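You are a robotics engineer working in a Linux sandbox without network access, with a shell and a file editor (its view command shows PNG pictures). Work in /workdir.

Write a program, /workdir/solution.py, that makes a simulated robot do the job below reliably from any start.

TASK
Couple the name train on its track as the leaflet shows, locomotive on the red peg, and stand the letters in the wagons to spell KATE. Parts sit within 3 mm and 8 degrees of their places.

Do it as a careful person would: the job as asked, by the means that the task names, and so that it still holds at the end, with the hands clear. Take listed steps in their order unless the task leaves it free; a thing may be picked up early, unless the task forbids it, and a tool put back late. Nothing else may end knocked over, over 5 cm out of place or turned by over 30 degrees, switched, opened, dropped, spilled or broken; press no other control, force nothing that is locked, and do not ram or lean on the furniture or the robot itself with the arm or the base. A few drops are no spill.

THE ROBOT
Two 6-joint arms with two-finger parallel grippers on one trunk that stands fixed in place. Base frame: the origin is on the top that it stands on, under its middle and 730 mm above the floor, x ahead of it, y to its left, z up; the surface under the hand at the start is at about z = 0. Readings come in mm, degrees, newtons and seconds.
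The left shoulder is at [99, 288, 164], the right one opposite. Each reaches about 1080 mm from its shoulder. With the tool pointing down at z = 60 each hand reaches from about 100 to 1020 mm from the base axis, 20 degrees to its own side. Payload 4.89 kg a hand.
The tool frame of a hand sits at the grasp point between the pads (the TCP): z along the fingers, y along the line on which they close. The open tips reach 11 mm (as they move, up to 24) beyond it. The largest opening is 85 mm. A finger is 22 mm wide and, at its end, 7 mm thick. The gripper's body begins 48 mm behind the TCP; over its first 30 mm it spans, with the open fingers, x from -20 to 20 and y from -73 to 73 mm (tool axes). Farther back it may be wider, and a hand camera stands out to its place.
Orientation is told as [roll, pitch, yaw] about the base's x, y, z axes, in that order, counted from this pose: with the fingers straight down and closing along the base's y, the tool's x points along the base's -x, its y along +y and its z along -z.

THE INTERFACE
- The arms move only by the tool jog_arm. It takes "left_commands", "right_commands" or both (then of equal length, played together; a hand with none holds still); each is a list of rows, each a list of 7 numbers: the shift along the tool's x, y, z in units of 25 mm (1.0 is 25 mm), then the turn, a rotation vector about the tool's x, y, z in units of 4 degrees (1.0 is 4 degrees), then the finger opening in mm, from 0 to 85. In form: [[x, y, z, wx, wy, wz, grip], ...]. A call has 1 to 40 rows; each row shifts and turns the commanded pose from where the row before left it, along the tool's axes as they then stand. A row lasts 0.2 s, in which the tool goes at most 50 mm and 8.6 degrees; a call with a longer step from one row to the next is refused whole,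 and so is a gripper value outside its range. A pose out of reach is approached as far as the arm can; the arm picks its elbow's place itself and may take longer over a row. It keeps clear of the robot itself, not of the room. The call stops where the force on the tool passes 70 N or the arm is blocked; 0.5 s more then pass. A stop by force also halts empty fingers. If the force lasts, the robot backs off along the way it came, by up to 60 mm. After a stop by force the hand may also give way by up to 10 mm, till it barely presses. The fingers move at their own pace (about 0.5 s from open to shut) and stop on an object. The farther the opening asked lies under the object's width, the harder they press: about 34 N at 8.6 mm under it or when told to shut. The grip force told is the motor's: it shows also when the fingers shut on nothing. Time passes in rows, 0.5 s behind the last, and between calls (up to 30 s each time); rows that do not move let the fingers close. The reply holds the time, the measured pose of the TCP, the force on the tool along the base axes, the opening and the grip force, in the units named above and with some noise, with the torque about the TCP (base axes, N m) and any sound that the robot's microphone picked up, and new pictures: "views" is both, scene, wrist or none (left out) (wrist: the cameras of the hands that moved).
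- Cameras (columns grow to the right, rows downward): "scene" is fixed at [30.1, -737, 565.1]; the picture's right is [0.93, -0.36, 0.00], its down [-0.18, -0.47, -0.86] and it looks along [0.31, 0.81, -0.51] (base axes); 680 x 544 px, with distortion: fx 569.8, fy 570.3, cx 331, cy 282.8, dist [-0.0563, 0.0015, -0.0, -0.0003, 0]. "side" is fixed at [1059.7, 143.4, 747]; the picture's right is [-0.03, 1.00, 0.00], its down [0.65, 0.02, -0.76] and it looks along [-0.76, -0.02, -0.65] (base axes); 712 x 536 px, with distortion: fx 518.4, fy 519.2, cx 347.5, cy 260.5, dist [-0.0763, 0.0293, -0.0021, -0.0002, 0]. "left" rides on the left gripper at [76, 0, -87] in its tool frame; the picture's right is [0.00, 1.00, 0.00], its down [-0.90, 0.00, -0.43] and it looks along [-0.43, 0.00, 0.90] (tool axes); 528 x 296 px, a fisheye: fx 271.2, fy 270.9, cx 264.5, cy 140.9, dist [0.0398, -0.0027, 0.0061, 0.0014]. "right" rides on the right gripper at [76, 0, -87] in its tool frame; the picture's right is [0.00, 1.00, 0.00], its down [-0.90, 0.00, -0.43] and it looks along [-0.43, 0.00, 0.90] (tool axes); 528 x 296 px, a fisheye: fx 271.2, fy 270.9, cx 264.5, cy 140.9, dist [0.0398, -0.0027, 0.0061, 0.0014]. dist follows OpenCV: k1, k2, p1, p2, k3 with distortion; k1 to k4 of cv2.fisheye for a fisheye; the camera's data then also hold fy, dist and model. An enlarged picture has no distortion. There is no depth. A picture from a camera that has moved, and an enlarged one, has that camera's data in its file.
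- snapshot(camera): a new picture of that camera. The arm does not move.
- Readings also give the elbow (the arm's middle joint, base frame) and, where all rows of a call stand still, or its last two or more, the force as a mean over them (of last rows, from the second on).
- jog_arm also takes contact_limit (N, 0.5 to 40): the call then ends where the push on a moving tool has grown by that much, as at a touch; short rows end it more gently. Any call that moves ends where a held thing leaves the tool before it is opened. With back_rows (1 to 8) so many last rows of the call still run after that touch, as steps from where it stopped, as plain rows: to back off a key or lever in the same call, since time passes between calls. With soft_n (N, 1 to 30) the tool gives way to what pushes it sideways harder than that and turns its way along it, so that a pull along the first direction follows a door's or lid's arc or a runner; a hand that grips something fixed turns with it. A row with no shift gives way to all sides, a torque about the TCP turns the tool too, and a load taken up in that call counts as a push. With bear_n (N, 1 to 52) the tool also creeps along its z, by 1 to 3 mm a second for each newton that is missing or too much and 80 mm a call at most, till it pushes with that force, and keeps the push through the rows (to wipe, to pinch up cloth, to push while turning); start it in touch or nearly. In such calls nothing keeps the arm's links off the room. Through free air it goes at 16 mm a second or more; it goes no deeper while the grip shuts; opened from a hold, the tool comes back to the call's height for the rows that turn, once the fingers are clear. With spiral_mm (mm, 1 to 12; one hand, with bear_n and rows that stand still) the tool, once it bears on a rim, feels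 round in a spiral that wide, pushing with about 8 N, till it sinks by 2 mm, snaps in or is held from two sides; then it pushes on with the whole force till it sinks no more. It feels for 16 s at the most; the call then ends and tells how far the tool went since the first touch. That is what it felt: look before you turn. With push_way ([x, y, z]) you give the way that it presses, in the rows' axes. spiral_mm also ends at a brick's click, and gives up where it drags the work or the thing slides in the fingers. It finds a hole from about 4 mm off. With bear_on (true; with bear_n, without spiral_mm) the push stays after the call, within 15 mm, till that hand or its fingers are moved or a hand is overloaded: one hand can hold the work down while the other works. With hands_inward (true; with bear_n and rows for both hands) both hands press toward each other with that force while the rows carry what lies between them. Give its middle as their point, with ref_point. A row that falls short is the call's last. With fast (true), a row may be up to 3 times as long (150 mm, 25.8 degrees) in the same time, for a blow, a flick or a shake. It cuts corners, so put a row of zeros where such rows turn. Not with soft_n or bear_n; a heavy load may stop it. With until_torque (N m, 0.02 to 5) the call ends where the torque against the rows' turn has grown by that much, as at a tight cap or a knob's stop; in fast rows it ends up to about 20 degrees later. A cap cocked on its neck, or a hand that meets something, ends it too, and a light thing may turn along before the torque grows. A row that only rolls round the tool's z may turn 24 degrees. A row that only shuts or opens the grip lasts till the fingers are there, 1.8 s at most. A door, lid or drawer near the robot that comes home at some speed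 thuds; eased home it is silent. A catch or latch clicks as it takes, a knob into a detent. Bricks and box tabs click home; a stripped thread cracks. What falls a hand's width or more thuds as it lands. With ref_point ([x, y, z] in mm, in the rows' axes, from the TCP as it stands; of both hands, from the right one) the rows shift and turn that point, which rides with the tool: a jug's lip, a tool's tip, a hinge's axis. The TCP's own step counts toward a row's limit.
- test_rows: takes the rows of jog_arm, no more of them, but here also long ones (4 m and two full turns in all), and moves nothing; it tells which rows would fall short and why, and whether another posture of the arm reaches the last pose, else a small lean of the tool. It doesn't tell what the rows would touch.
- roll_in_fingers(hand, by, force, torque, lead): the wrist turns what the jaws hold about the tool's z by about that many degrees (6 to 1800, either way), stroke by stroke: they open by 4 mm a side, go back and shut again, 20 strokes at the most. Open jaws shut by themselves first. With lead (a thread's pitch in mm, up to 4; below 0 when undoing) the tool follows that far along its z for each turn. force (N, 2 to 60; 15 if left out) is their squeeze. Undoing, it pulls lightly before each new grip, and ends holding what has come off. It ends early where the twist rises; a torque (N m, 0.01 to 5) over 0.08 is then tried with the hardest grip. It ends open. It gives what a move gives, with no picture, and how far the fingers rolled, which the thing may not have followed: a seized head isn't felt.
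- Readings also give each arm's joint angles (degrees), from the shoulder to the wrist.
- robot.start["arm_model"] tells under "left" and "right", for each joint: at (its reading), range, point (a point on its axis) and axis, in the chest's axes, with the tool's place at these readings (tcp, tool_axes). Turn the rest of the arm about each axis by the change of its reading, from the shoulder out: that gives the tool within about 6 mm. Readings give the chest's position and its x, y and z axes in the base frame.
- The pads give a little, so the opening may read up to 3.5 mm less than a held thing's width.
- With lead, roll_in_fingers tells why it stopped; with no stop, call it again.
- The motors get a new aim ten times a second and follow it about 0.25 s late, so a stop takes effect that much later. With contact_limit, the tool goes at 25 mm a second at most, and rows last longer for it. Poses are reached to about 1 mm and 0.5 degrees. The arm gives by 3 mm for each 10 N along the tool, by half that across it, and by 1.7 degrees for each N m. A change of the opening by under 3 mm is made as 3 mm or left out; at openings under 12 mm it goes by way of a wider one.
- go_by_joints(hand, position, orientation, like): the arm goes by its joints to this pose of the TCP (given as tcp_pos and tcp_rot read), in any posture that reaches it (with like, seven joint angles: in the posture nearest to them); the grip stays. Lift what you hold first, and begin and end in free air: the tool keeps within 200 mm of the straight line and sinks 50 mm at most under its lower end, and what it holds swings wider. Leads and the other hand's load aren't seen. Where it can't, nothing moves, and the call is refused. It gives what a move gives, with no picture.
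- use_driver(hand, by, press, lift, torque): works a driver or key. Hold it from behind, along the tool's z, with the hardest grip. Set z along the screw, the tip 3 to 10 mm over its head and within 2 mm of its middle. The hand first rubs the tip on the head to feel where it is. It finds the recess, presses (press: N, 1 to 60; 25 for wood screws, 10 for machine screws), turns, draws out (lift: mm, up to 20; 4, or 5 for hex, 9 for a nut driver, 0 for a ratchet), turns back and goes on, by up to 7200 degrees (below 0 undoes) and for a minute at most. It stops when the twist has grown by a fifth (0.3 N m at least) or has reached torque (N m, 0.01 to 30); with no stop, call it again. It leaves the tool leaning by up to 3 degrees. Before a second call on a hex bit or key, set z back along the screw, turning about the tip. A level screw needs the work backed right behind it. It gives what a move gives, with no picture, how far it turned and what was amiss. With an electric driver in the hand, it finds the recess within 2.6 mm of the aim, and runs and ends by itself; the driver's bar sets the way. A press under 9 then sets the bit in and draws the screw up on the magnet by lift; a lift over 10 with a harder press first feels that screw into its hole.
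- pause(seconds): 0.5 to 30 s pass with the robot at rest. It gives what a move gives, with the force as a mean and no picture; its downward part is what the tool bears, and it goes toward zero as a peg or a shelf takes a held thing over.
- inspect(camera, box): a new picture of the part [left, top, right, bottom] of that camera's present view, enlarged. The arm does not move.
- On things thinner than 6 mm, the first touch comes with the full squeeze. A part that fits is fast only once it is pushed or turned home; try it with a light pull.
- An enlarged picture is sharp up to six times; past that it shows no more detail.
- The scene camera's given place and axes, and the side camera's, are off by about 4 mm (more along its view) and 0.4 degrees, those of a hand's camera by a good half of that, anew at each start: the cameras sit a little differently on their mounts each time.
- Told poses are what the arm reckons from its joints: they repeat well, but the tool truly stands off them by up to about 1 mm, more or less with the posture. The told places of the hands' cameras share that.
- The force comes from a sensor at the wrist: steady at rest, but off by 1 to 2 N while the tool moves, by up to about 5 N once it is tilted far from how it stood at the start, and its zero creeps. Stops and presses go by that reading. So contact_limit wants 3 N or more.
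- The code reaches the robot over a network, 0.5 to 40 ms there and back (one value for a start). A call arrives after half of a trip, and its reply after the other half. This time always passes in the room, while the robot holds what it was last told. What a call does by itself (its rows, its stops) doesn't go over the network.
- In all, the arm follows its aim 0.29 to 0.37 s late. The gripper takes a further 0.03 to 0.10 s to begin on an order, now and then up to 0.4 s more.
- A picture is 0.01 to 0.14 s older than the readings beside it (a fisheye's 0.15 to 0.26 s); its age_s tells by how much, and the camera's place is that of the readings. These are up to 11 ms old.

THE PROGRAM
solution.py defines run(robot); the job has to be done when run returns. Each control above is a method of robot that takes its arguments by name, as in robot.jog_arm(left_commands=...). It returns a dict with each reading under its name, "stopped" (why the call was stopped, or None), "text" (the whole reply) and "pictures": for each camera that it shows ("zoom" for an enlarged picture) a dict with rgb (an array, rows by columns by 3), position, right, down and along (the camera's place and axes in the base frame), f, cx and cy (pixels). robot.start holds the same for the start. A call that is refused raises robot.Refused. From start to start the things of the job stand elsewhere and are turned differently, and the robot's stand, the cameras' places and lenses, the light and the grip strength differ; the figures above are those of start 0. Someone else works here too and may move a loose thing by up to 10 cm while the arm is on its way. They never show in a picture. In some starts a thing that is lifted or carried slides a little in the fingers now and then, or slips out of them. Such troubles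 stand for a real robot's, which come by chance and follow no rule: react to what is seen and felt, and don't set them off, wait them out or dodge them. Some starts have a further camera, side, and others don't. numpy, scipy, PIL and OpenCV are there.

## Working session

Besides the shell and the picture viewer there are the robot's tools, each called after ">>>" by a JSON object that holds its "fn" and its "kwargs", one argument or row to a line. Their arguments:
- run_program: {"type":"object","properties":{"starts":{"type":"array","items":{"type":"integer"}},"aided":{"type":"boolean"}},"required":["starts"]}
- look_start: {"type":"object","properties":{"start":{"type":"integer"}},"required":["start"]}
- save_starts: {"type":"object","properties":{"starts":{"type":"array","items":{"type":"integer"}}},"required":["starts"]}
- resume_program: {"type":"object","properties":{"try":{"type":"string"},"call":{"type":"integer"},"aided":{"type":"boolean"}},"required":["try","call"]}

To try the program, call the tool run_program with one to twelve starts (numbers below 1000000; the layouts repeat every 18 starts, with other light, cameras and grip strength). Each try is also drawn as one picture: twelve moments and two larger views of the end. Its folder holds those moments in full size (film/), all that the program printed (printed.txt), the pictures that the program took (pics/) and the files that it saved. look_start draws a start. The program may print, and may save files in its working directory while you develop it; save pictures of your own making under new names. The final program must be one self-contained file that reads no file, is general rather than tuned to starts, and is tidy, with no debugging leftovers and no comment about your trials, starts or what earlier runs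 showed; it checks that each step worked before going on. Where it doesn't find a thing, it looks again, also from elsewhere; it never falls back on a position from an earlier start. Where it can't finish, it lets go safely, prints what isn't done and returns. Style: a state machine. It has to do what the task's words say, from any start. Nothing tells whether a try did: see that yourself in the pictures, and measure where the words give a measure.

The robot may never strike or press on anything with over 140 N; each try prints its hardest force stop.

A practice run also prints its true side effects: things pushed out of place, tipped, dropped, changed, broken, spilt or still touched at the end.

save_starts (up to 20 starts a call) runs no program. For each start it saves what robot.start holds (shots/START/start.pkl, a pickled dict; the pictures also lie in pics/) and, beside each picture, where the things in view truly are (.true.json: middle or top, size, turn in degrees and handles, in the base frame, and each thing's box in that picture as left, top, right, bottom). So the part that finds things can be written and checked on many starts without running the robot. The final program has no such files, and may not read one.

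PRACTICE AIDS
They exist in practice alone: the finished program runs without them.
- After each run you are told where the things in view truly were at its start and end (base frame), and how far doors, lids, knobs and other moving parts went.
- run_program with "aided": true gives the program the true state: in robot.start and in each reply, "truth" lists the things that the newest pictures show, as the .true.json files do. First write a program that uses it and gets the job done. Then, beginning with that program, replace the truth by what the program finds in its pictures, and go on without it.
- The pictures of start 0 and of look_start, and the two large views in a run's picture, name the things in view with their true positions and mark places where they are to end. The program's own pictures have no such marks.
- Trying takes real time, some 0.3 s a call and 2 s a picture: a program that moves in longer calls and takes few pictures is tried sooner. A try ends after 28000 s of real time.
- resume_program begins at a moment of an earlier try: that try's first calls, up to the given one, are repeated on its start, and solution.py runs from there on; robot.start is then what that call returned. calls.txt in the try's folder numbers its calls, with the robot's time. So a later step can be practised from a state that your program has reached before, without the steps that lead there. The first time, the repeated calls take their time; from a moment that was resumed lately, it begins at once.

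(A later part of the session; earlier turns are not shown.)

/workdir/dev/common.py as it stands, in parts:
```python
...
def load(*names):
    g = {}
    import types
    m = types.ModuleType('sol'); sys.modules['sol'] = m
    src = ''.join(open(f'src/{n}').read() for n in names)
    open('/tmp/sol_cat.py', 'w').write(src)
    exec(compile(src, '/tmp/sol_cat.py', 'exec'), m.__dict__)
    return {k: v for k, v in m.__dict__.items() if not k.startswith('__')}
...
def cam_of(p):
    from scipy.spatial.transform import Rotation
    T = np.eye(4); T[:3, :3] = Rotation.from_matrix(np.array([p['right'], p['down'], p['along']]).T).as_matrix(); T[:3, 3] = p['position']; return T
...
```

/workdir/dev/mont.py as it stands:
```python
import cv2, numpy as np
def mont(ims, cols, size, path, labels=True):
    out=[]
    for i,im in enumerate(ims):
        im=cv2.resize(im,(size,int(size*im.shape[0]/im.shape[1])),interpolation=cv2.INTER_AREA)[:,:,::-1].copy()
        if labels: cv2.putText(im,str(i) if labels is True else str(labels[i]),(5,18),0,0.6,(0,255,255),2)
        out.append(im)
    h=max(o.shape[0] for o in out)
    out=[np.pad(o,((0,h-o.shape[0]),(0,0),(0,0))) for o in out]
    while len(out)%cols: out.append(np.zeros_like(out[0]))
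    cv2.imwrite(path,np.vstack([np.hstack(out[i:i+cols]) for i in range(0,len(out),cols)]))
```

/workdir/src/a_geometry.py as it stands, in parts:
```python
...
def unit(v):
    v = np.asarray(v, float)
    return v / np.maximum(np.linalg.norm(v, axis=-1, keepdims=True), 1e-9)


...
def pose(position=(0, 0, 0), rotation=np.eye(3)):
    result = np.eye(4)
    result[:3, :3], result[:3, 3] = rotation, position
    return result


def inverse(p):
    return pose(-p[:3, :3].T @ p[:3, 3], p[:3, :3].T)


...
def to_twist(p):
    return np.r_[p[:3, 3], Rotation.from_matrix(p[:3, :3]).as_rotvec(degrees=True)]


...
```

View /workdir/dev/a.png

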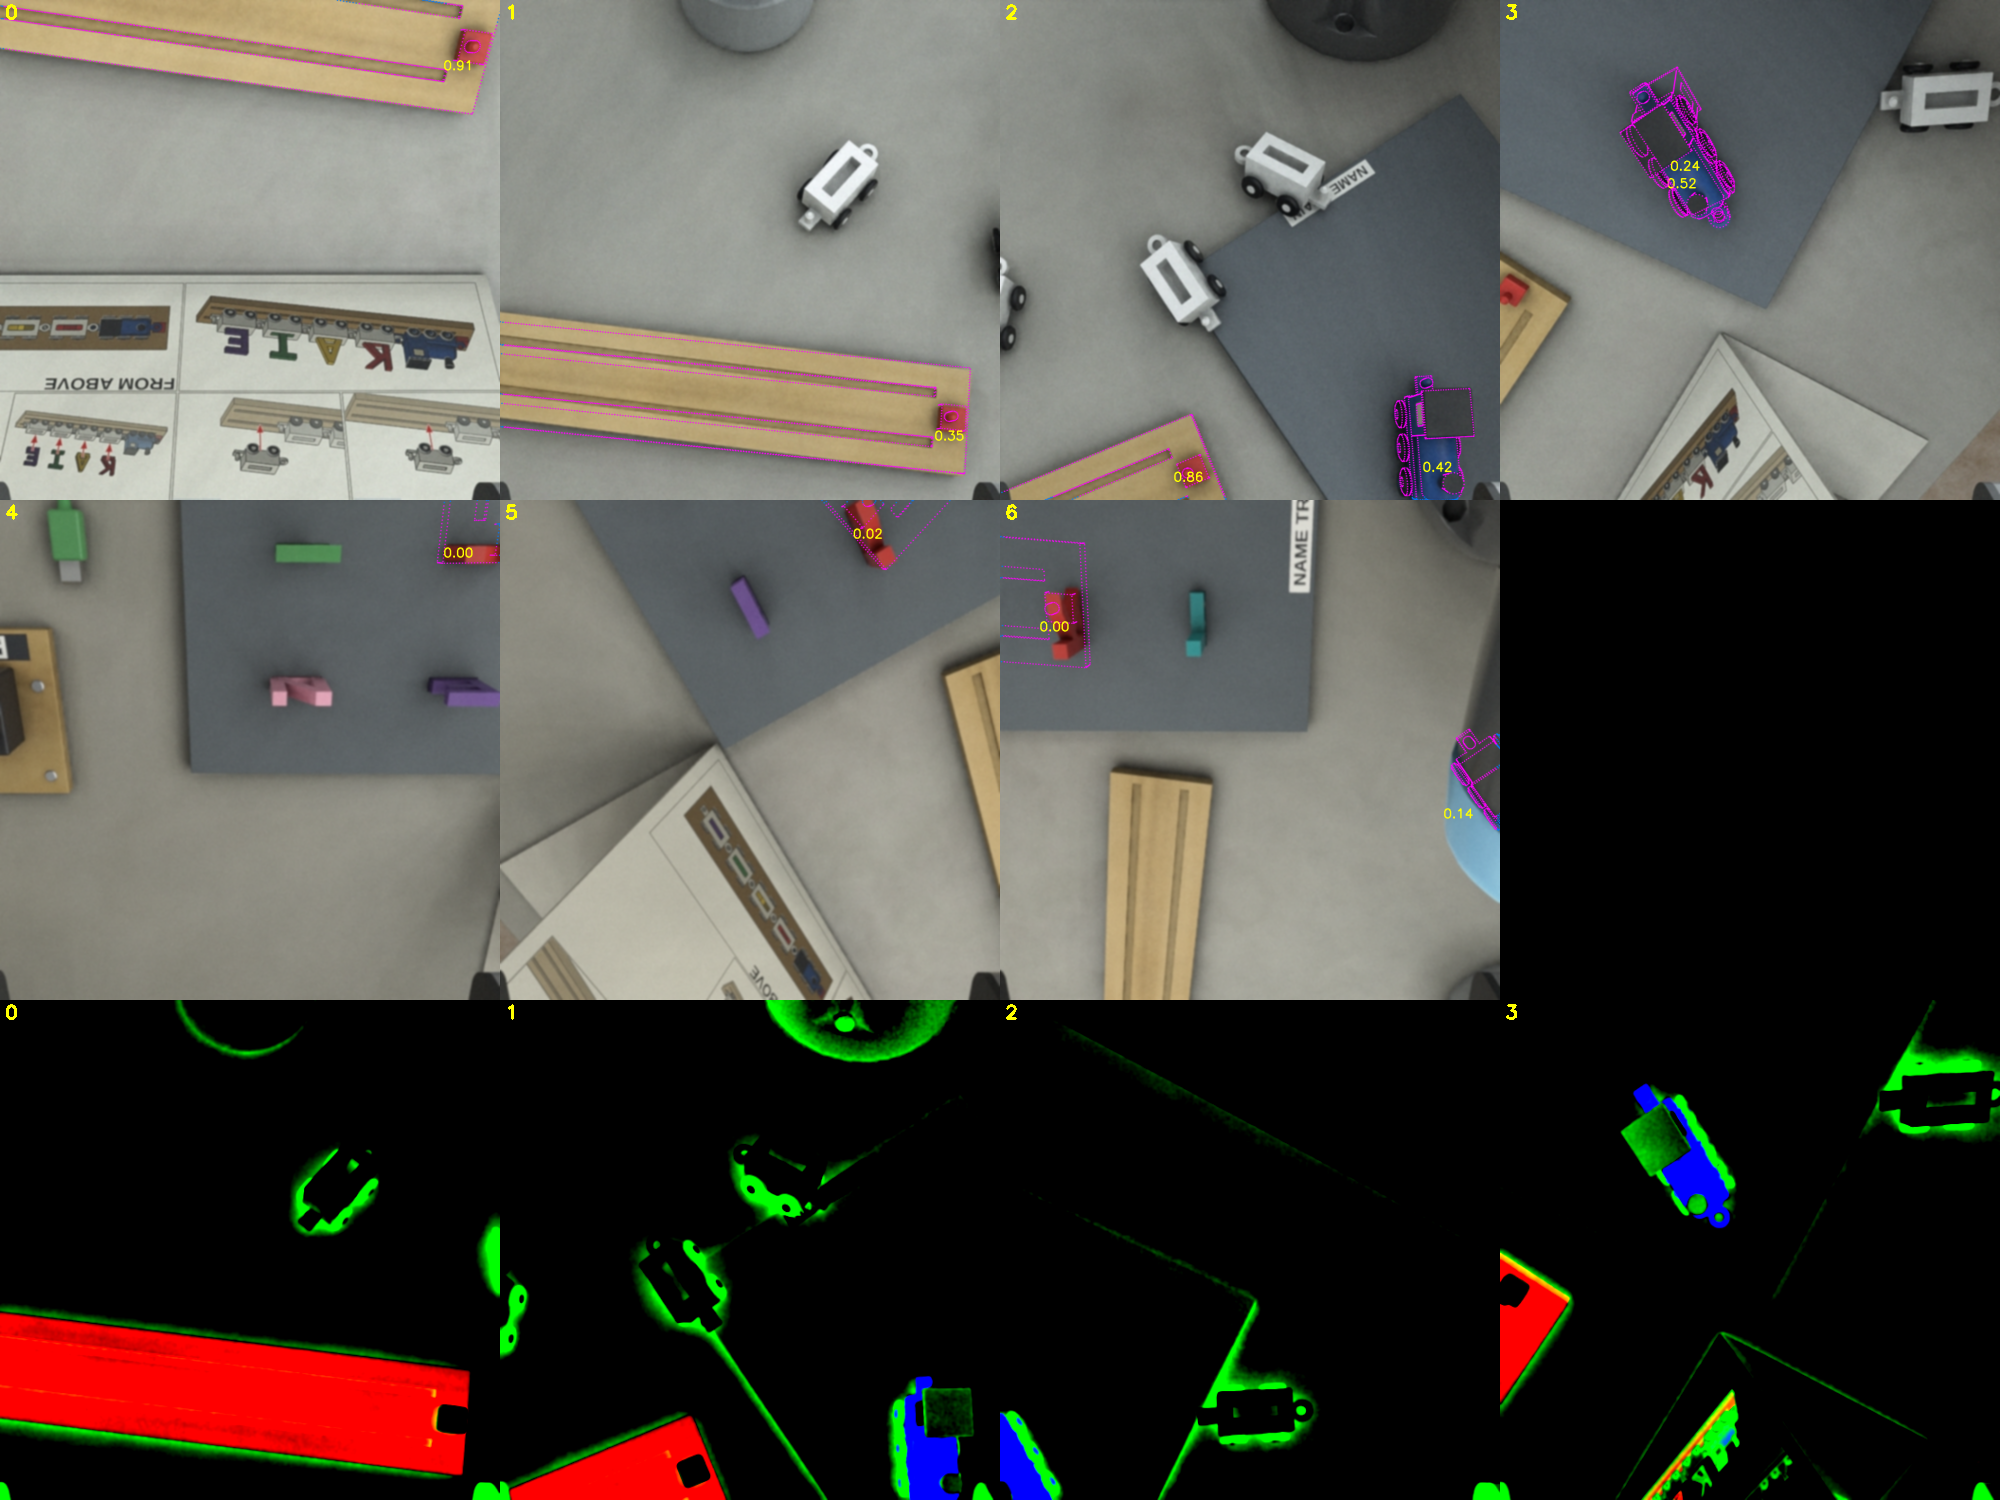

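```bash
cd /workdir && python3 - <<'EOF'
import pickle, numpy as np
from scipy.spatial.transform import Rotation
for s in range(0,18,3):
    d=pickle.load(open(f'shots/{s}/start.pkl','rb'))
    for side in ('left','right'):
        p=d['pictures'][side]; R=Rotation.from_euler('xyz',d[side+'_tcp_rot'],degrees=True).as_matrix()@np.diag([-1,1,-1])
        print(s,side,(R.T@(p['position']-np.array(d[side+'_tcp_pos']))).round(1),(R.T@p['along']).round(3),p['f'],p['cx'],p['cy'],p['rgb'].shape, end=' | ')
    print()
print([k for k in d])
EOF
grep -h -i "stop" runs/004_start15/printed.txt | head -5; head -c 1500 runs/004_start15/calls.txt
```

```text
0 left [ 75.1  -1.  -87.6] [-0.43   0.     0.903] 271.2 264.5 140.9 (296, 528, 3) | 0 right [ 75.    0.4 -86.7] [-0.43  -0.001  0.903] 271.2 264.5 140.9 (296, 528, 3) | 
3 left [ 75.9   1.  -87.7] [-0.431 -0.     0.902] 271.2 264.5 140.9 (296, 528, 3) | 3 right [ 76.3   0.2 -87.1] [-0.43  -0.     0.903] 271.2 264.5 140.9 (296, 528, 3) | 
6 left [ 74.8   0.4 -87.7] [-0.427 -0.     0.904] 271.2 264.5 140.9 (296, 528, 3) | 6 right [ 75.9   0.6 -86.7] [-0.427 -0.001  0.904] 271.2 264.5 140.9 (296, 528, 3) | 
9 left [ 75.2   0.5 -87.4] [-0.43   0.     0.903] 271.2 264.5 140.9 (296, 528, 3) | 9 right [ 75.8   0.3 -86.6] [-0.429  0.     0.903] 271.2 264.5 140.9 (296, 528, 3) | 
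12 left [ 74.8  -0.5 -87.7] [-0.431 -0.001  0.903] 271.2 264.5 140.9 (296, 528, 3) | 12 right [ 75.3   0.4 -86.7] [-0.43  -0.001  0.903] 271.2 264.5 140.9 (296, 528, 3) | 
15 left [ 74.8  -0.5 -87.4] [-0.429 -0.001  0.903] 271.2 264.5 140.9 (296, 528, 3) | 15 right [ 75.4   0.4 -86.6] [-0.43  -0.001  0.903] 271.2 264.5 140.9 (296, 528, 3) | 
['stopped', 'text', 'time_s', 'left_tcp_pos', 'left_tcp_rot', 'left_ft_force', 'left_moment', 'left_gripper_width', 'left_finger_force', 'left_joint angles', 'left_elbow', 'right_tcp_pos', 'right_tcp_rot', 'right_ft_force', 'right_moment', 'right_gripper_width', 'right_finger_force', 'right_joint angles', 'right_elbow', 'chest position', 'chest axes', 'pictures', 'arm_model']
{'stopped': None, 'text': "left hand would fall short: row 2, 3 (row 2: the arm would meet the robot's body; short by 95.0 mm and 0.0 degrees; no clear posture reaches the last pose from here; it does with the tool turned by [15.0, 0.0, 0.0] degrees about the base axes)", 'left hand would fall short': "row 2, 3 (row 2: the arm would meet the robot's body; short by 95.0 mm and 0.0 degrees; no clear posture reaches the last pose from here; it does with the tool turned by [15.0, 0.0, 0.0] degrees about the base axes)", 'truth': [{'name': 'train track', 'centre': [303.0, 10.0, 17.0], 'size': [360.0, 70.0, 33.0], 'yaw': -89.0, 'tilt': 0, 'foot_top_z': [0.0, 33.0]}, {'name': 'toy locomotive', 'centre': [492.0, 300.0, 29.0], 'size': [94.0, 37.0, 57.0], 'yaw': 94.0, 'tilt': 0, 'foot_top_z': [0.0, 57.0]}, {'name': 'toy wagon', 'centre': [176.0, 305.0, 20.0], 'size': [74.0, 37.0, 30.0], 'yaw': 85.0, 'tilt': 21, 'foot_top_z': [0.0, 41.0]}, {'name': 'toy wagon', 'centre': [167.0, 89.0, 15.0], 'size': [74.0, 37.0, 30.0], 'yaw': -19.0, 'tilt': 0, 'foot_top_z': [0.0, 30.0]}, {'name':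 'toy wagon', 'centre': [423.0, 338.0, 27.0], 'size': [74.0, 37.0, 30.0], 'yaw': -71.0, 'tilt': 0, 'foot_top_z': [12.0, 42.0]}, {'name': 'toy wagon', 'centre': [294.0, 402.0, 27.0], 'size': [74.0, 37.0, 30.0], 'yaw': 83.0, 'tilt': 0, 'foot_top_z': [12.0, 42.0]}, {'name': 'purple letter', 'centre': [400.0, -265.0, 30.0], 'size': [30.0, 8.0, 51.0], 'yaw': -90.0, 'tilt': 0, 'foot_top_z': [4.0, 55.0]}, {'name': 'red letter', 'centre': [325.0, -265.0, 30.0], 'size': [34.0, 8.0, 51.0], 'yaw': -90.0, 'tilt': 0, 'foot_top_z': [4.0, 55.0]}, {'name': 'green letter', 'centre': [325.0, -365.0, 30.0], 'size': [34.0, 8.0, 51.0], 'yaw': -90.0, 'tilt': 0, 'foot_top_z': [4.0, 55.0]}, {'name': 'yellow letter', 'centre': [250.0, -365.0, 30.0], 'size': [34.0, 8.0, 51.0], 'yaw': -90.0, 'tilt': 0, 'foot_top_z': [4.0, 55.0]}, {'name': 'wagon board', 'centre': [320.0, 335.0, 6.0], 'size': [240.0, 280.0, 12.0], 'yaw': -90.0, 'tilt': 0, 'foot_top_z': [0.0, 12.0]}, {'name': 'name train leaflet', 'centre': [560.0, 10.0, 133.0], 'size': [420.0, 193.0, 265.0], 'yaw': -90.0, 'tilt': 0, 'foot_top_z': [0.0, 265.0]}, {'name': 'pink letter', 'centre': [400.0, -365.0, 30.0], 'size': [34.0, 8.0, 51.0], 'yaw': -90.0, 'tilt': 0, 'foot_top_z': [4.0, 55.0]}], 'pictures': {}}
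{'stopped': None, 'text': 'every row is in reach', 'every row is in reach': '', 'truth': [{'name': 'train track', 'centre': [303.0, 10.0, 17.0], 'size': [360.0, 70.0, 33.0], 'yaw': -89.0, 'tilt': 0, 'foot_top_z': [0.0, 33.0]}, {'name': 'toy locomotive', 'centre': [492.0, 300.0, 29.0], 'size': [94.0, 37.0, 57.0], 'yaw': 94.0, 'tilt': 0, 'foot_top_z': [0.0, 57.0]}, {'name': 'toy wagon', 'centre': [176.0, 305.0, 20.0], 'size': [74.0, 37.0, 30.0], 'yaw': 85.0, 'tilt': 21, 'foot_top_z': [0.0, 41.0]}, {'name': 'toy wagon', 'centre': [167.0, 89.0, 15.0], 'size': [74.0, 37.0, 30.0], 'yaw': -19.0, 'tilt': 0, 'foot_top_z': [0.0, 30.0]}, {'name': 'toy wagon', 'centre': [423.0, 338.0, 27.0], 'size': [74.0, 37.0, 30.0], 'yaw': -71.0, 'tilt': 0, 'foot_top_z': [12.0, 42.0]}, {'name': 'toy wagon', 'centre': [294.0, 402.0, 27.0], 'size': [74.0, 37.0, 30.0], 'yaw': 83.0, 'tilt': 0, 'foot_top_z': [12.0, 42.0]}, {'name': 'purple letter', 'centre': [400.0, -265.0, 30.0], 'size': [30.0, 8.0, 51.0], 'yaw': -90.0, 'tilt': 0, 'foot_top_z': [4.0, 55.0]}, {'name': 'red letter', 'centre': [325.0, -265.0, 30.0], 'size': [34.0, 8.0, 51.0], 'yaw': -90.0, 'tilt': 0, 'foot_top_z': [4.0, 55.0]}, {'name': 'green letter', 'centre': [325.0, -365.0, 30.0], 'size': [34.0, 8.0, 51.0], 'yaw': -90.0, 'tilt': 0, 'foot_top_z': [4.0, 55.0]}, {'name': 'yellow letter', 'centre': [250.0, -365.0, 30.0], 'size': [34.0, 8.0, 51.0], 'yaw': -90.0, 'tilt': 0, 'foot_top_z': [4.0, 55.0]}, {'name': 'wagon board', 'centre': [320.0, 335.0, 6.0], 'size': [240.0, 280.0, 12.0], 'yaw': -90.0, 'tilt': 0, 'foot_top_z': [0.0, 12.0]}, {'name': 'name train leaflet', 'centre': [560.0, 10.0, 133.0], 'size': [420.0, 193.0, 265.0], 'yaw': -90.0, 'tilt': 0, 'foot_top_z': [0.0, 265.0]}, {'name': 'pink letter', 'centre': [400.0, -365.0, 30.0],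 'size': [34.0, 8.0, 51.0], 'yaw': -90.0, 'tilt': 0, 'foot_top_z': [4.0, 55.0]}], 'pictures': {}}
{'stopped': None, 'text': 'left hand would fall short: row 1 (row 1: joint 6 at its end (1 is at the shoulder); short by 1.0 mm and 67.0 degrees; another posture of the arm reaches the last pose)', 'left hand would fall short': 'row 1 (row 1: joint 6 at its end (1 is at the shoulder); short by 1.0 mm and 67.0 degrees; another posture of the arm reaches the last pose)', 'truth': [{'name': 'train track', 'centre': [303.0, 10.0, 17.0], 'size': [360.0, 70.0, 33.0], 'yaw': -89.0, 'tilt': 0, 'foot_top_z': [0.0, 33.0]}, {'name': 'toy locomotive', 'centre': [492.0, 300.0, 29.0], 'size': [94.0, 37.0, 57.0], 'yaw': 94.0, 'tilt': 0, 'foot_top_z': [0.0, 57.0]}, {'name': 'toy wagon', 'centre': [176.0, 305.0, 20.0], 'size': [74.0, 37.0, 30.0], 'yaw': 85.0, 'tilt': 21, 'foot_top_z': [0.0, 41.0]}, {'name': 'toy wagon', 'centre': [167.0, 89.0, 15.0], 'size': [74.0, 37.0, 30.0], 'yaw': -19.0, 'tilt': 0, 'foot_top_z': [0.0, 30.0]}, {'name': 'toy wagon', 'centre': [423.0, 338.0, 27.0], 'size': [74.0, 37.0, 30.0], 'yaw': -71.0, 'tilt': 0, 'foot_top_z': [12.0, 42.0]}, {'name': 'toy wagon', 'centre': [294.0, 402.0, 27.0], 'size': [74.0, 37.0, 30.0], 'yaw': 83.0, 'tilt': 0, 'foot_top_z': [12.0, 42.0]}, {'name': 'purple letter', 'centre': [400.0, -265.0, 30.0], 'size': [30.0, 8.0, 51.0], 'yaw': -90.0, 'tilt': 0, 'foot_top_z': [4.0, 55.0]}, {'name': 'red letter', 'centre': [325.0, -265.0, 30.0], 'size': [34.0, 8.0, 51.0], 'yaw': -90.0, 'tilt': 0, 'foot_top_z': [4.0, 55.0]}, {'name': 'green letter', 'centre': [325.0, -365.0, 30.0], 'size': [34.0, 8.0, 51.0], 'yaw': -90.0, 'tilt': 0, 'foot_top_z': [4.0, 55.0]}, {'name': 'yellow letter', 'centre': [250.0, -365.0, 30.0], 'size': [34.0, 8.0, 51.0], 'yaw':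 -90.0, 'tilt': 0, 'foot_top_z': [4.0, 55.0]}, {'name': 'wagon board', 'centre': [320.0, 335.0, 6.0], 'size': [240.0, 280.0, 12.0], 'yaw': -90.0, 'tilt': 0, 'foot_top_z': [0.0, 12.0]}, {'name': 'name train leaflet', 'centre': [560.0, 10.0, 133.0], 'size': [420.0, 193.0, 265.0], 'yaw': -90.0, 'tilt': 0, 'foot_top_z': [0.0, 265.0]}, {'name': 'pink letter', 'centre': [400.0, -365.0, 30.0], 'size': [34.0, 8.0, 51.0], 'yaw': -90.0, 'tilt': 0, 'foot_top_z': [4.0, 55.0]}], 'pictures': {}}
{'stopped': None, 'text': 'left hand would fall short: row 1 (row 1: joint 3 at its end (1 is at the shoulder); short by 469.0 mm and 0.0 degrees; no clear posture reaches the last pose from here)', 'left hand would fall short': 'row 1 (row 1: joint 3 at its end (1 is at the shoulder); short by 469.0 mm and 0.0 degrees; no clear posture reaches the last pose from here)', 'truth': [{'name': 'train track', 'centre': [303.0, 10.0, 17.0], 'size': [360.0, 70.0, 33.0], 'yaw': -89.0, 'tilt': 0, 'foot_top_z': [0.0, 33.0]}, {'name': 'toy locomotive', 'centre': [492.0, 300.0, 29.0], 'size': [94.0, 37.0, 57.0], 'yaw': 94.0, 'tilt': 0, 'foot_top_z': [0.0, 57.0]}, {'name': 'toy wagon', 'centre': [176.0, 305.0, 20.0], 'size': [74.0, 37.0, 30.0], 'yaw': 85.0, 'tilt': 21, 'foot_top_z': [0.0, 41.0]}, {'name': 'toy wagon', 'centre': [167.0, 89.0, 15.0], 'size': [74.0, 37.0, 30.0], 'yaw': -19.0, 'tilt': 0, 'foot_top_z': [0.0, 30.0]}, {'name': 'toy wagon', 'centre': [423.0, 338.0, 27.0], 'size': [74.0, 37.0, 30.0], 'yaw': -71.0, 'tilt': 0, 'foot_top_z': [12.0, 42.0]}, {'name': 'toy wagon', 'centre': [294.0, 402.0, 27.0], 'size': [74.0, 37.0, 30.0], 'yaw': 83.0, 'tilt': 0, 'foot_top_z': [12.0, 42.0]}, {'name': 'purple letter', 'centre': [400.0, -265.0, 30.0], 'size': [30.0, 8.0, 51.0], 'yaw': -90.0, 'tilt': 0, 'foot_top_z':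 [4.0, 55.0]}, {'name': 'red letter', 'centre': [325.0, -265.0, 30.0], 'size': [34.0, 8.0, 51.0], 'yaw': -90.0, 'tilt': 0, 'foot_top_z': [4.0, 55.0]}, {'name': 'green letter', 'centre': [325.0, -365.0, 30.0], 'size': [34.0, 8.0, 51.0], 'yaw': -90.0, 'tilt': 0, 'foot_top_z': [4.0, 55.0]}, {'name': 'yellow letter', 'centre': [250.0, -365.0, 30.0], 'size': [34.0, 8.0, 51.0], 'yaw': -90.0, 'tilt': 0, 'foot_top_z': [4.0, 55.0]}, {'name': 'wagon board', 'centre': [320.0, 335.0, 6.0], 'size': [240.0, 280.0, 12.0], 'yaw': -90.0, 'tilt': 0, 'foot_top_z': [0.0, 12.0]}, {'name': 'name train leaflet', 'centre': [560.0, 10.0, 133.0], 'size': [420.0, 193.0, 265.0], 'yaw': -90.0, 'tilt': 0, 'foot_top_z': [0.0, 265.0]}, {'name': 'pink letter', 'centre': [400.0, -365.0, 30.0], 'size': [34.0, 8.0, 51.0], 'yaw': -90.0, 'tilt': 0, 'foot_top_z': [4.0, 55.0]}], 'pictures': {}}
right to [ 400 -265   55] -> [ 399.6 -264.9   55.8] [0.0, -0.1, 89.6] stopped in row 8 (right hand): the force on the tool changed by as much as was asked; the commanded pose now lies on the row's line, as far along as the tool got [-0.1, -0.2, 1.1] 8.0
1 1.1 s jog_arm
2 2.2 s jog_arm
3 4.2 s jog_arm
4 5.6 s jog_arm
5 5.6 s snapshot
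6 7.1 s jog_arm
7 8.1 s pause
8 8.1 s inspect
9 9.9 s jog_arm
10 10.9 s pause
11 10.9 s inspect
12 12.4 s jog_arm
13 13.4 s pause
14 13.4 s inspect
15 15.8 s jog_arm
16 16.8 s pause
17 16.9 s inspect
18 18.3 s jog_arm
19 19.3 s pause
20 19.3 s inspect
21 21.0 s jog_arm
22 22.0 s pause
23 22.0 s inspect
24 24.2 s jog_arm
25 25.3 s pause
26 25.3 s inspect
27 27.9 s jog_arm
28 28.9 s pause
29 28.9 s inspect
30 31.2 s jog_arm
31 32.2 s pause
32 32.2 s inspect
33 34.2 s jog_arm
34 35.3 s pause
35 35.3 s inspect
36 37.5 s jog_arm
37 38.5 s pause
38 38.5 s inspect
39 40.6 s jog_arm
40 41.6 s pause
41 41.6 s inspect
42 43.5 s jog_arm
43 44.5 s pause
44 44.5 s inspect
45 47.5 s jog_arm
46 48.5 s pause
47 48.5 s inspect
48 50.8 s jog_arm
49 50.8 s test_rows
50 50.8 s test_rows
51 50.8 s test_rows
52 50.8 s test_rows
53 51.8 s pause
54 52.8 s pause
55 53.8 s pause
56 54.7 s jog_arm
57 55.5 s jog_arm
58 56.4 s jog_arm
59 57.2 s jog_arm
60 58.1 s jog_arm
61 58.9 s jog_arm
62 59.8 s jog_arm
63 60.6 s jog_arm
64 61.4 s jog_arm
65 62.3 s jog_arm
66 63.1 s jog_arm
67 64.0 s jog_arm
68 64.8 s jog_arm
69 65.7 s jog_arm
70 66.5 s jog_arm
71 67.3 s jog_arm
72 68.2 s jog_arm
73 69.0 s jog_arm
74 69.9 s jog_arm
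75 70.7 s jog_arm
76 71.5 s jog_arm
77 72.4 s jog_arm
78 73.2 s jog_arm
79 74.1 s jog_arm
80 75.6 s pause
81 78.2 s jog_arm
82 79.2 s pause
83 81.9 s jog_arm
84 82.9 s pause
85 85.5 s jog_arm
86 86.5 s pause
87 
```

```bash
cd /workdir && python3 - <<'EOF'
import sys; sys.path.insert(0,'dev')
from common import *
g=load('a_geometry.py'); globals().update(g)
np.set_printoptions(suppress=True,linewidth=200)
for s in (0,3):
    d=pickle.load(open(f'runs/006_start{s}/out.pkl','rb'))
    N=pose((76,0,-87),np.c_[Y,unit([-.9027,0,-.4303]),unit([-.4303,0,.9027])])
    for v in d['views']:
        c=inverse(v['tool'])@cam_of(v['pic'])
        print(s,v['side'],v['tool'][:3,3].round(),c[:3,3].round(2),to_twist(inverse(N)@c)[3:].round(2), 'world',(v['tool'][:3,:3]@(c[:3,3]-N[:3,3])).round(2))
EOF
```

```text
0 left [370.   0. 461.] [ 75.02  -1.17 -87.38] [0.02 0.03 0.01] world [ 0.74 -1.17  0.75]
0 left [397.  -0. 346.] [ 75.23  -1.06 -87.36] [-0.04  0.02 -0.02] world [ 0.75 -1.06  0.4 ]
0 left [368.   1. 315.] [ 75.45  -0.98 -87.91] [-0.06  0.03  0.03] world [ 0.96 -0.98  0.45]
0 left [349. 156. 315.] [ 75.28  -0.58 -87.81] [-0.01  0.03  0.02] world [ 0.62 -1.02  0.28]
0 left [294. 331. 314.] [ 75.4   -0.05 -87.97] [-0.07  0.01 -0.02] world [ 0.48 -0.93  0.48]
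0 left [525. 332. 314.] [ 75.19  -0.09 -87.78] [-0.03 -0.01 -0.03] world [ 0.48 -1.    0.2 ]
0 left [423. 276. 345.] [ 74.69  -0.05 -87.3 ] [-0.05  0.03 -0.02] world [ 0.61 -1.15  0.36]
0 right [ 397. -450.  346.] [ 75.28   0.25 -86.79] [-0.03  0.01  0.05] world [ 0.73  0.25 -0.18]
0 right [ 424. -276.  346.] [ 75.36  -0.03 -86.73] [-0.04 -0.   -0.  ] world [ 0.35  0.55 -0.24]
0 right [ 219. -283.  344.] [ 75.7   -0.69 -86.76] [ 0.01 -0.06  0.02] world [ 0.7   0.31 -0.22]
0 right [ 295. -322.  314.] [ 75.28  -0.09 -87.18] [-0.04 -0.01  0.02] world [ 0.43  0.56 -0.25]
3 left [370.   0. 462.] [ 75.33   1.14 -87.42] [-0.02 -0.05  0.07] world [0.43 1.14 0.65]
3 left [396.   1. 346.] [ 75.8    1.27 -87.54] [-0.02 -0.06  0.04] world [0.18 1.27 0.56]
3 left [369.  -0. 314.] [ 75.81   1.13 -87.54] [0.01 0.03 0.09] world [0.46 1.13 0.34]
3 left [348. 156. 315.] [ 76.2    0.75 -87.05] [-0.02  0.05  0.05] world [0.25 0.72 0.15]
3 left [294. 331. 315.] [ 76.46   0.52 -86.75] [0.04 0.01 0.1 ] world [0.19 0.71 0.05]
3 left [525. 332. 315.] [ 76.95   0.54 -86.98] [-0.01  0.06  0.07] world [0.06 0.97 0.51]
3 left [423. 277. 345.] [ 76.37   0.73 -87.36] [0.02 0.03 0.04] world [0.44 0.7  0.34]
3 right [ 397. -450.  345.] [ 76.18  -0.21 -86.91] [ 0.01 -0.05  0.09] world [-0.18 -0.21 -0.1 ]
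3 right [ 424. -276.  344.] [ 76.07   0.27 -87.08] [0.02 0.03 0.04] world [-0.27  0.08  0.08]
3 right [ 220. -283.  346.] [ 75.99   0.33 -86.7 ] [-0.03 -0.03  0.1 ] world [-0.33  0.02 -0.3 ]
3 right [ 294. -322.  314.] [ 75.68   0.52 -86.53] [0.04 0.05 0.06] world [-0.44  0.27 -0.57]
```

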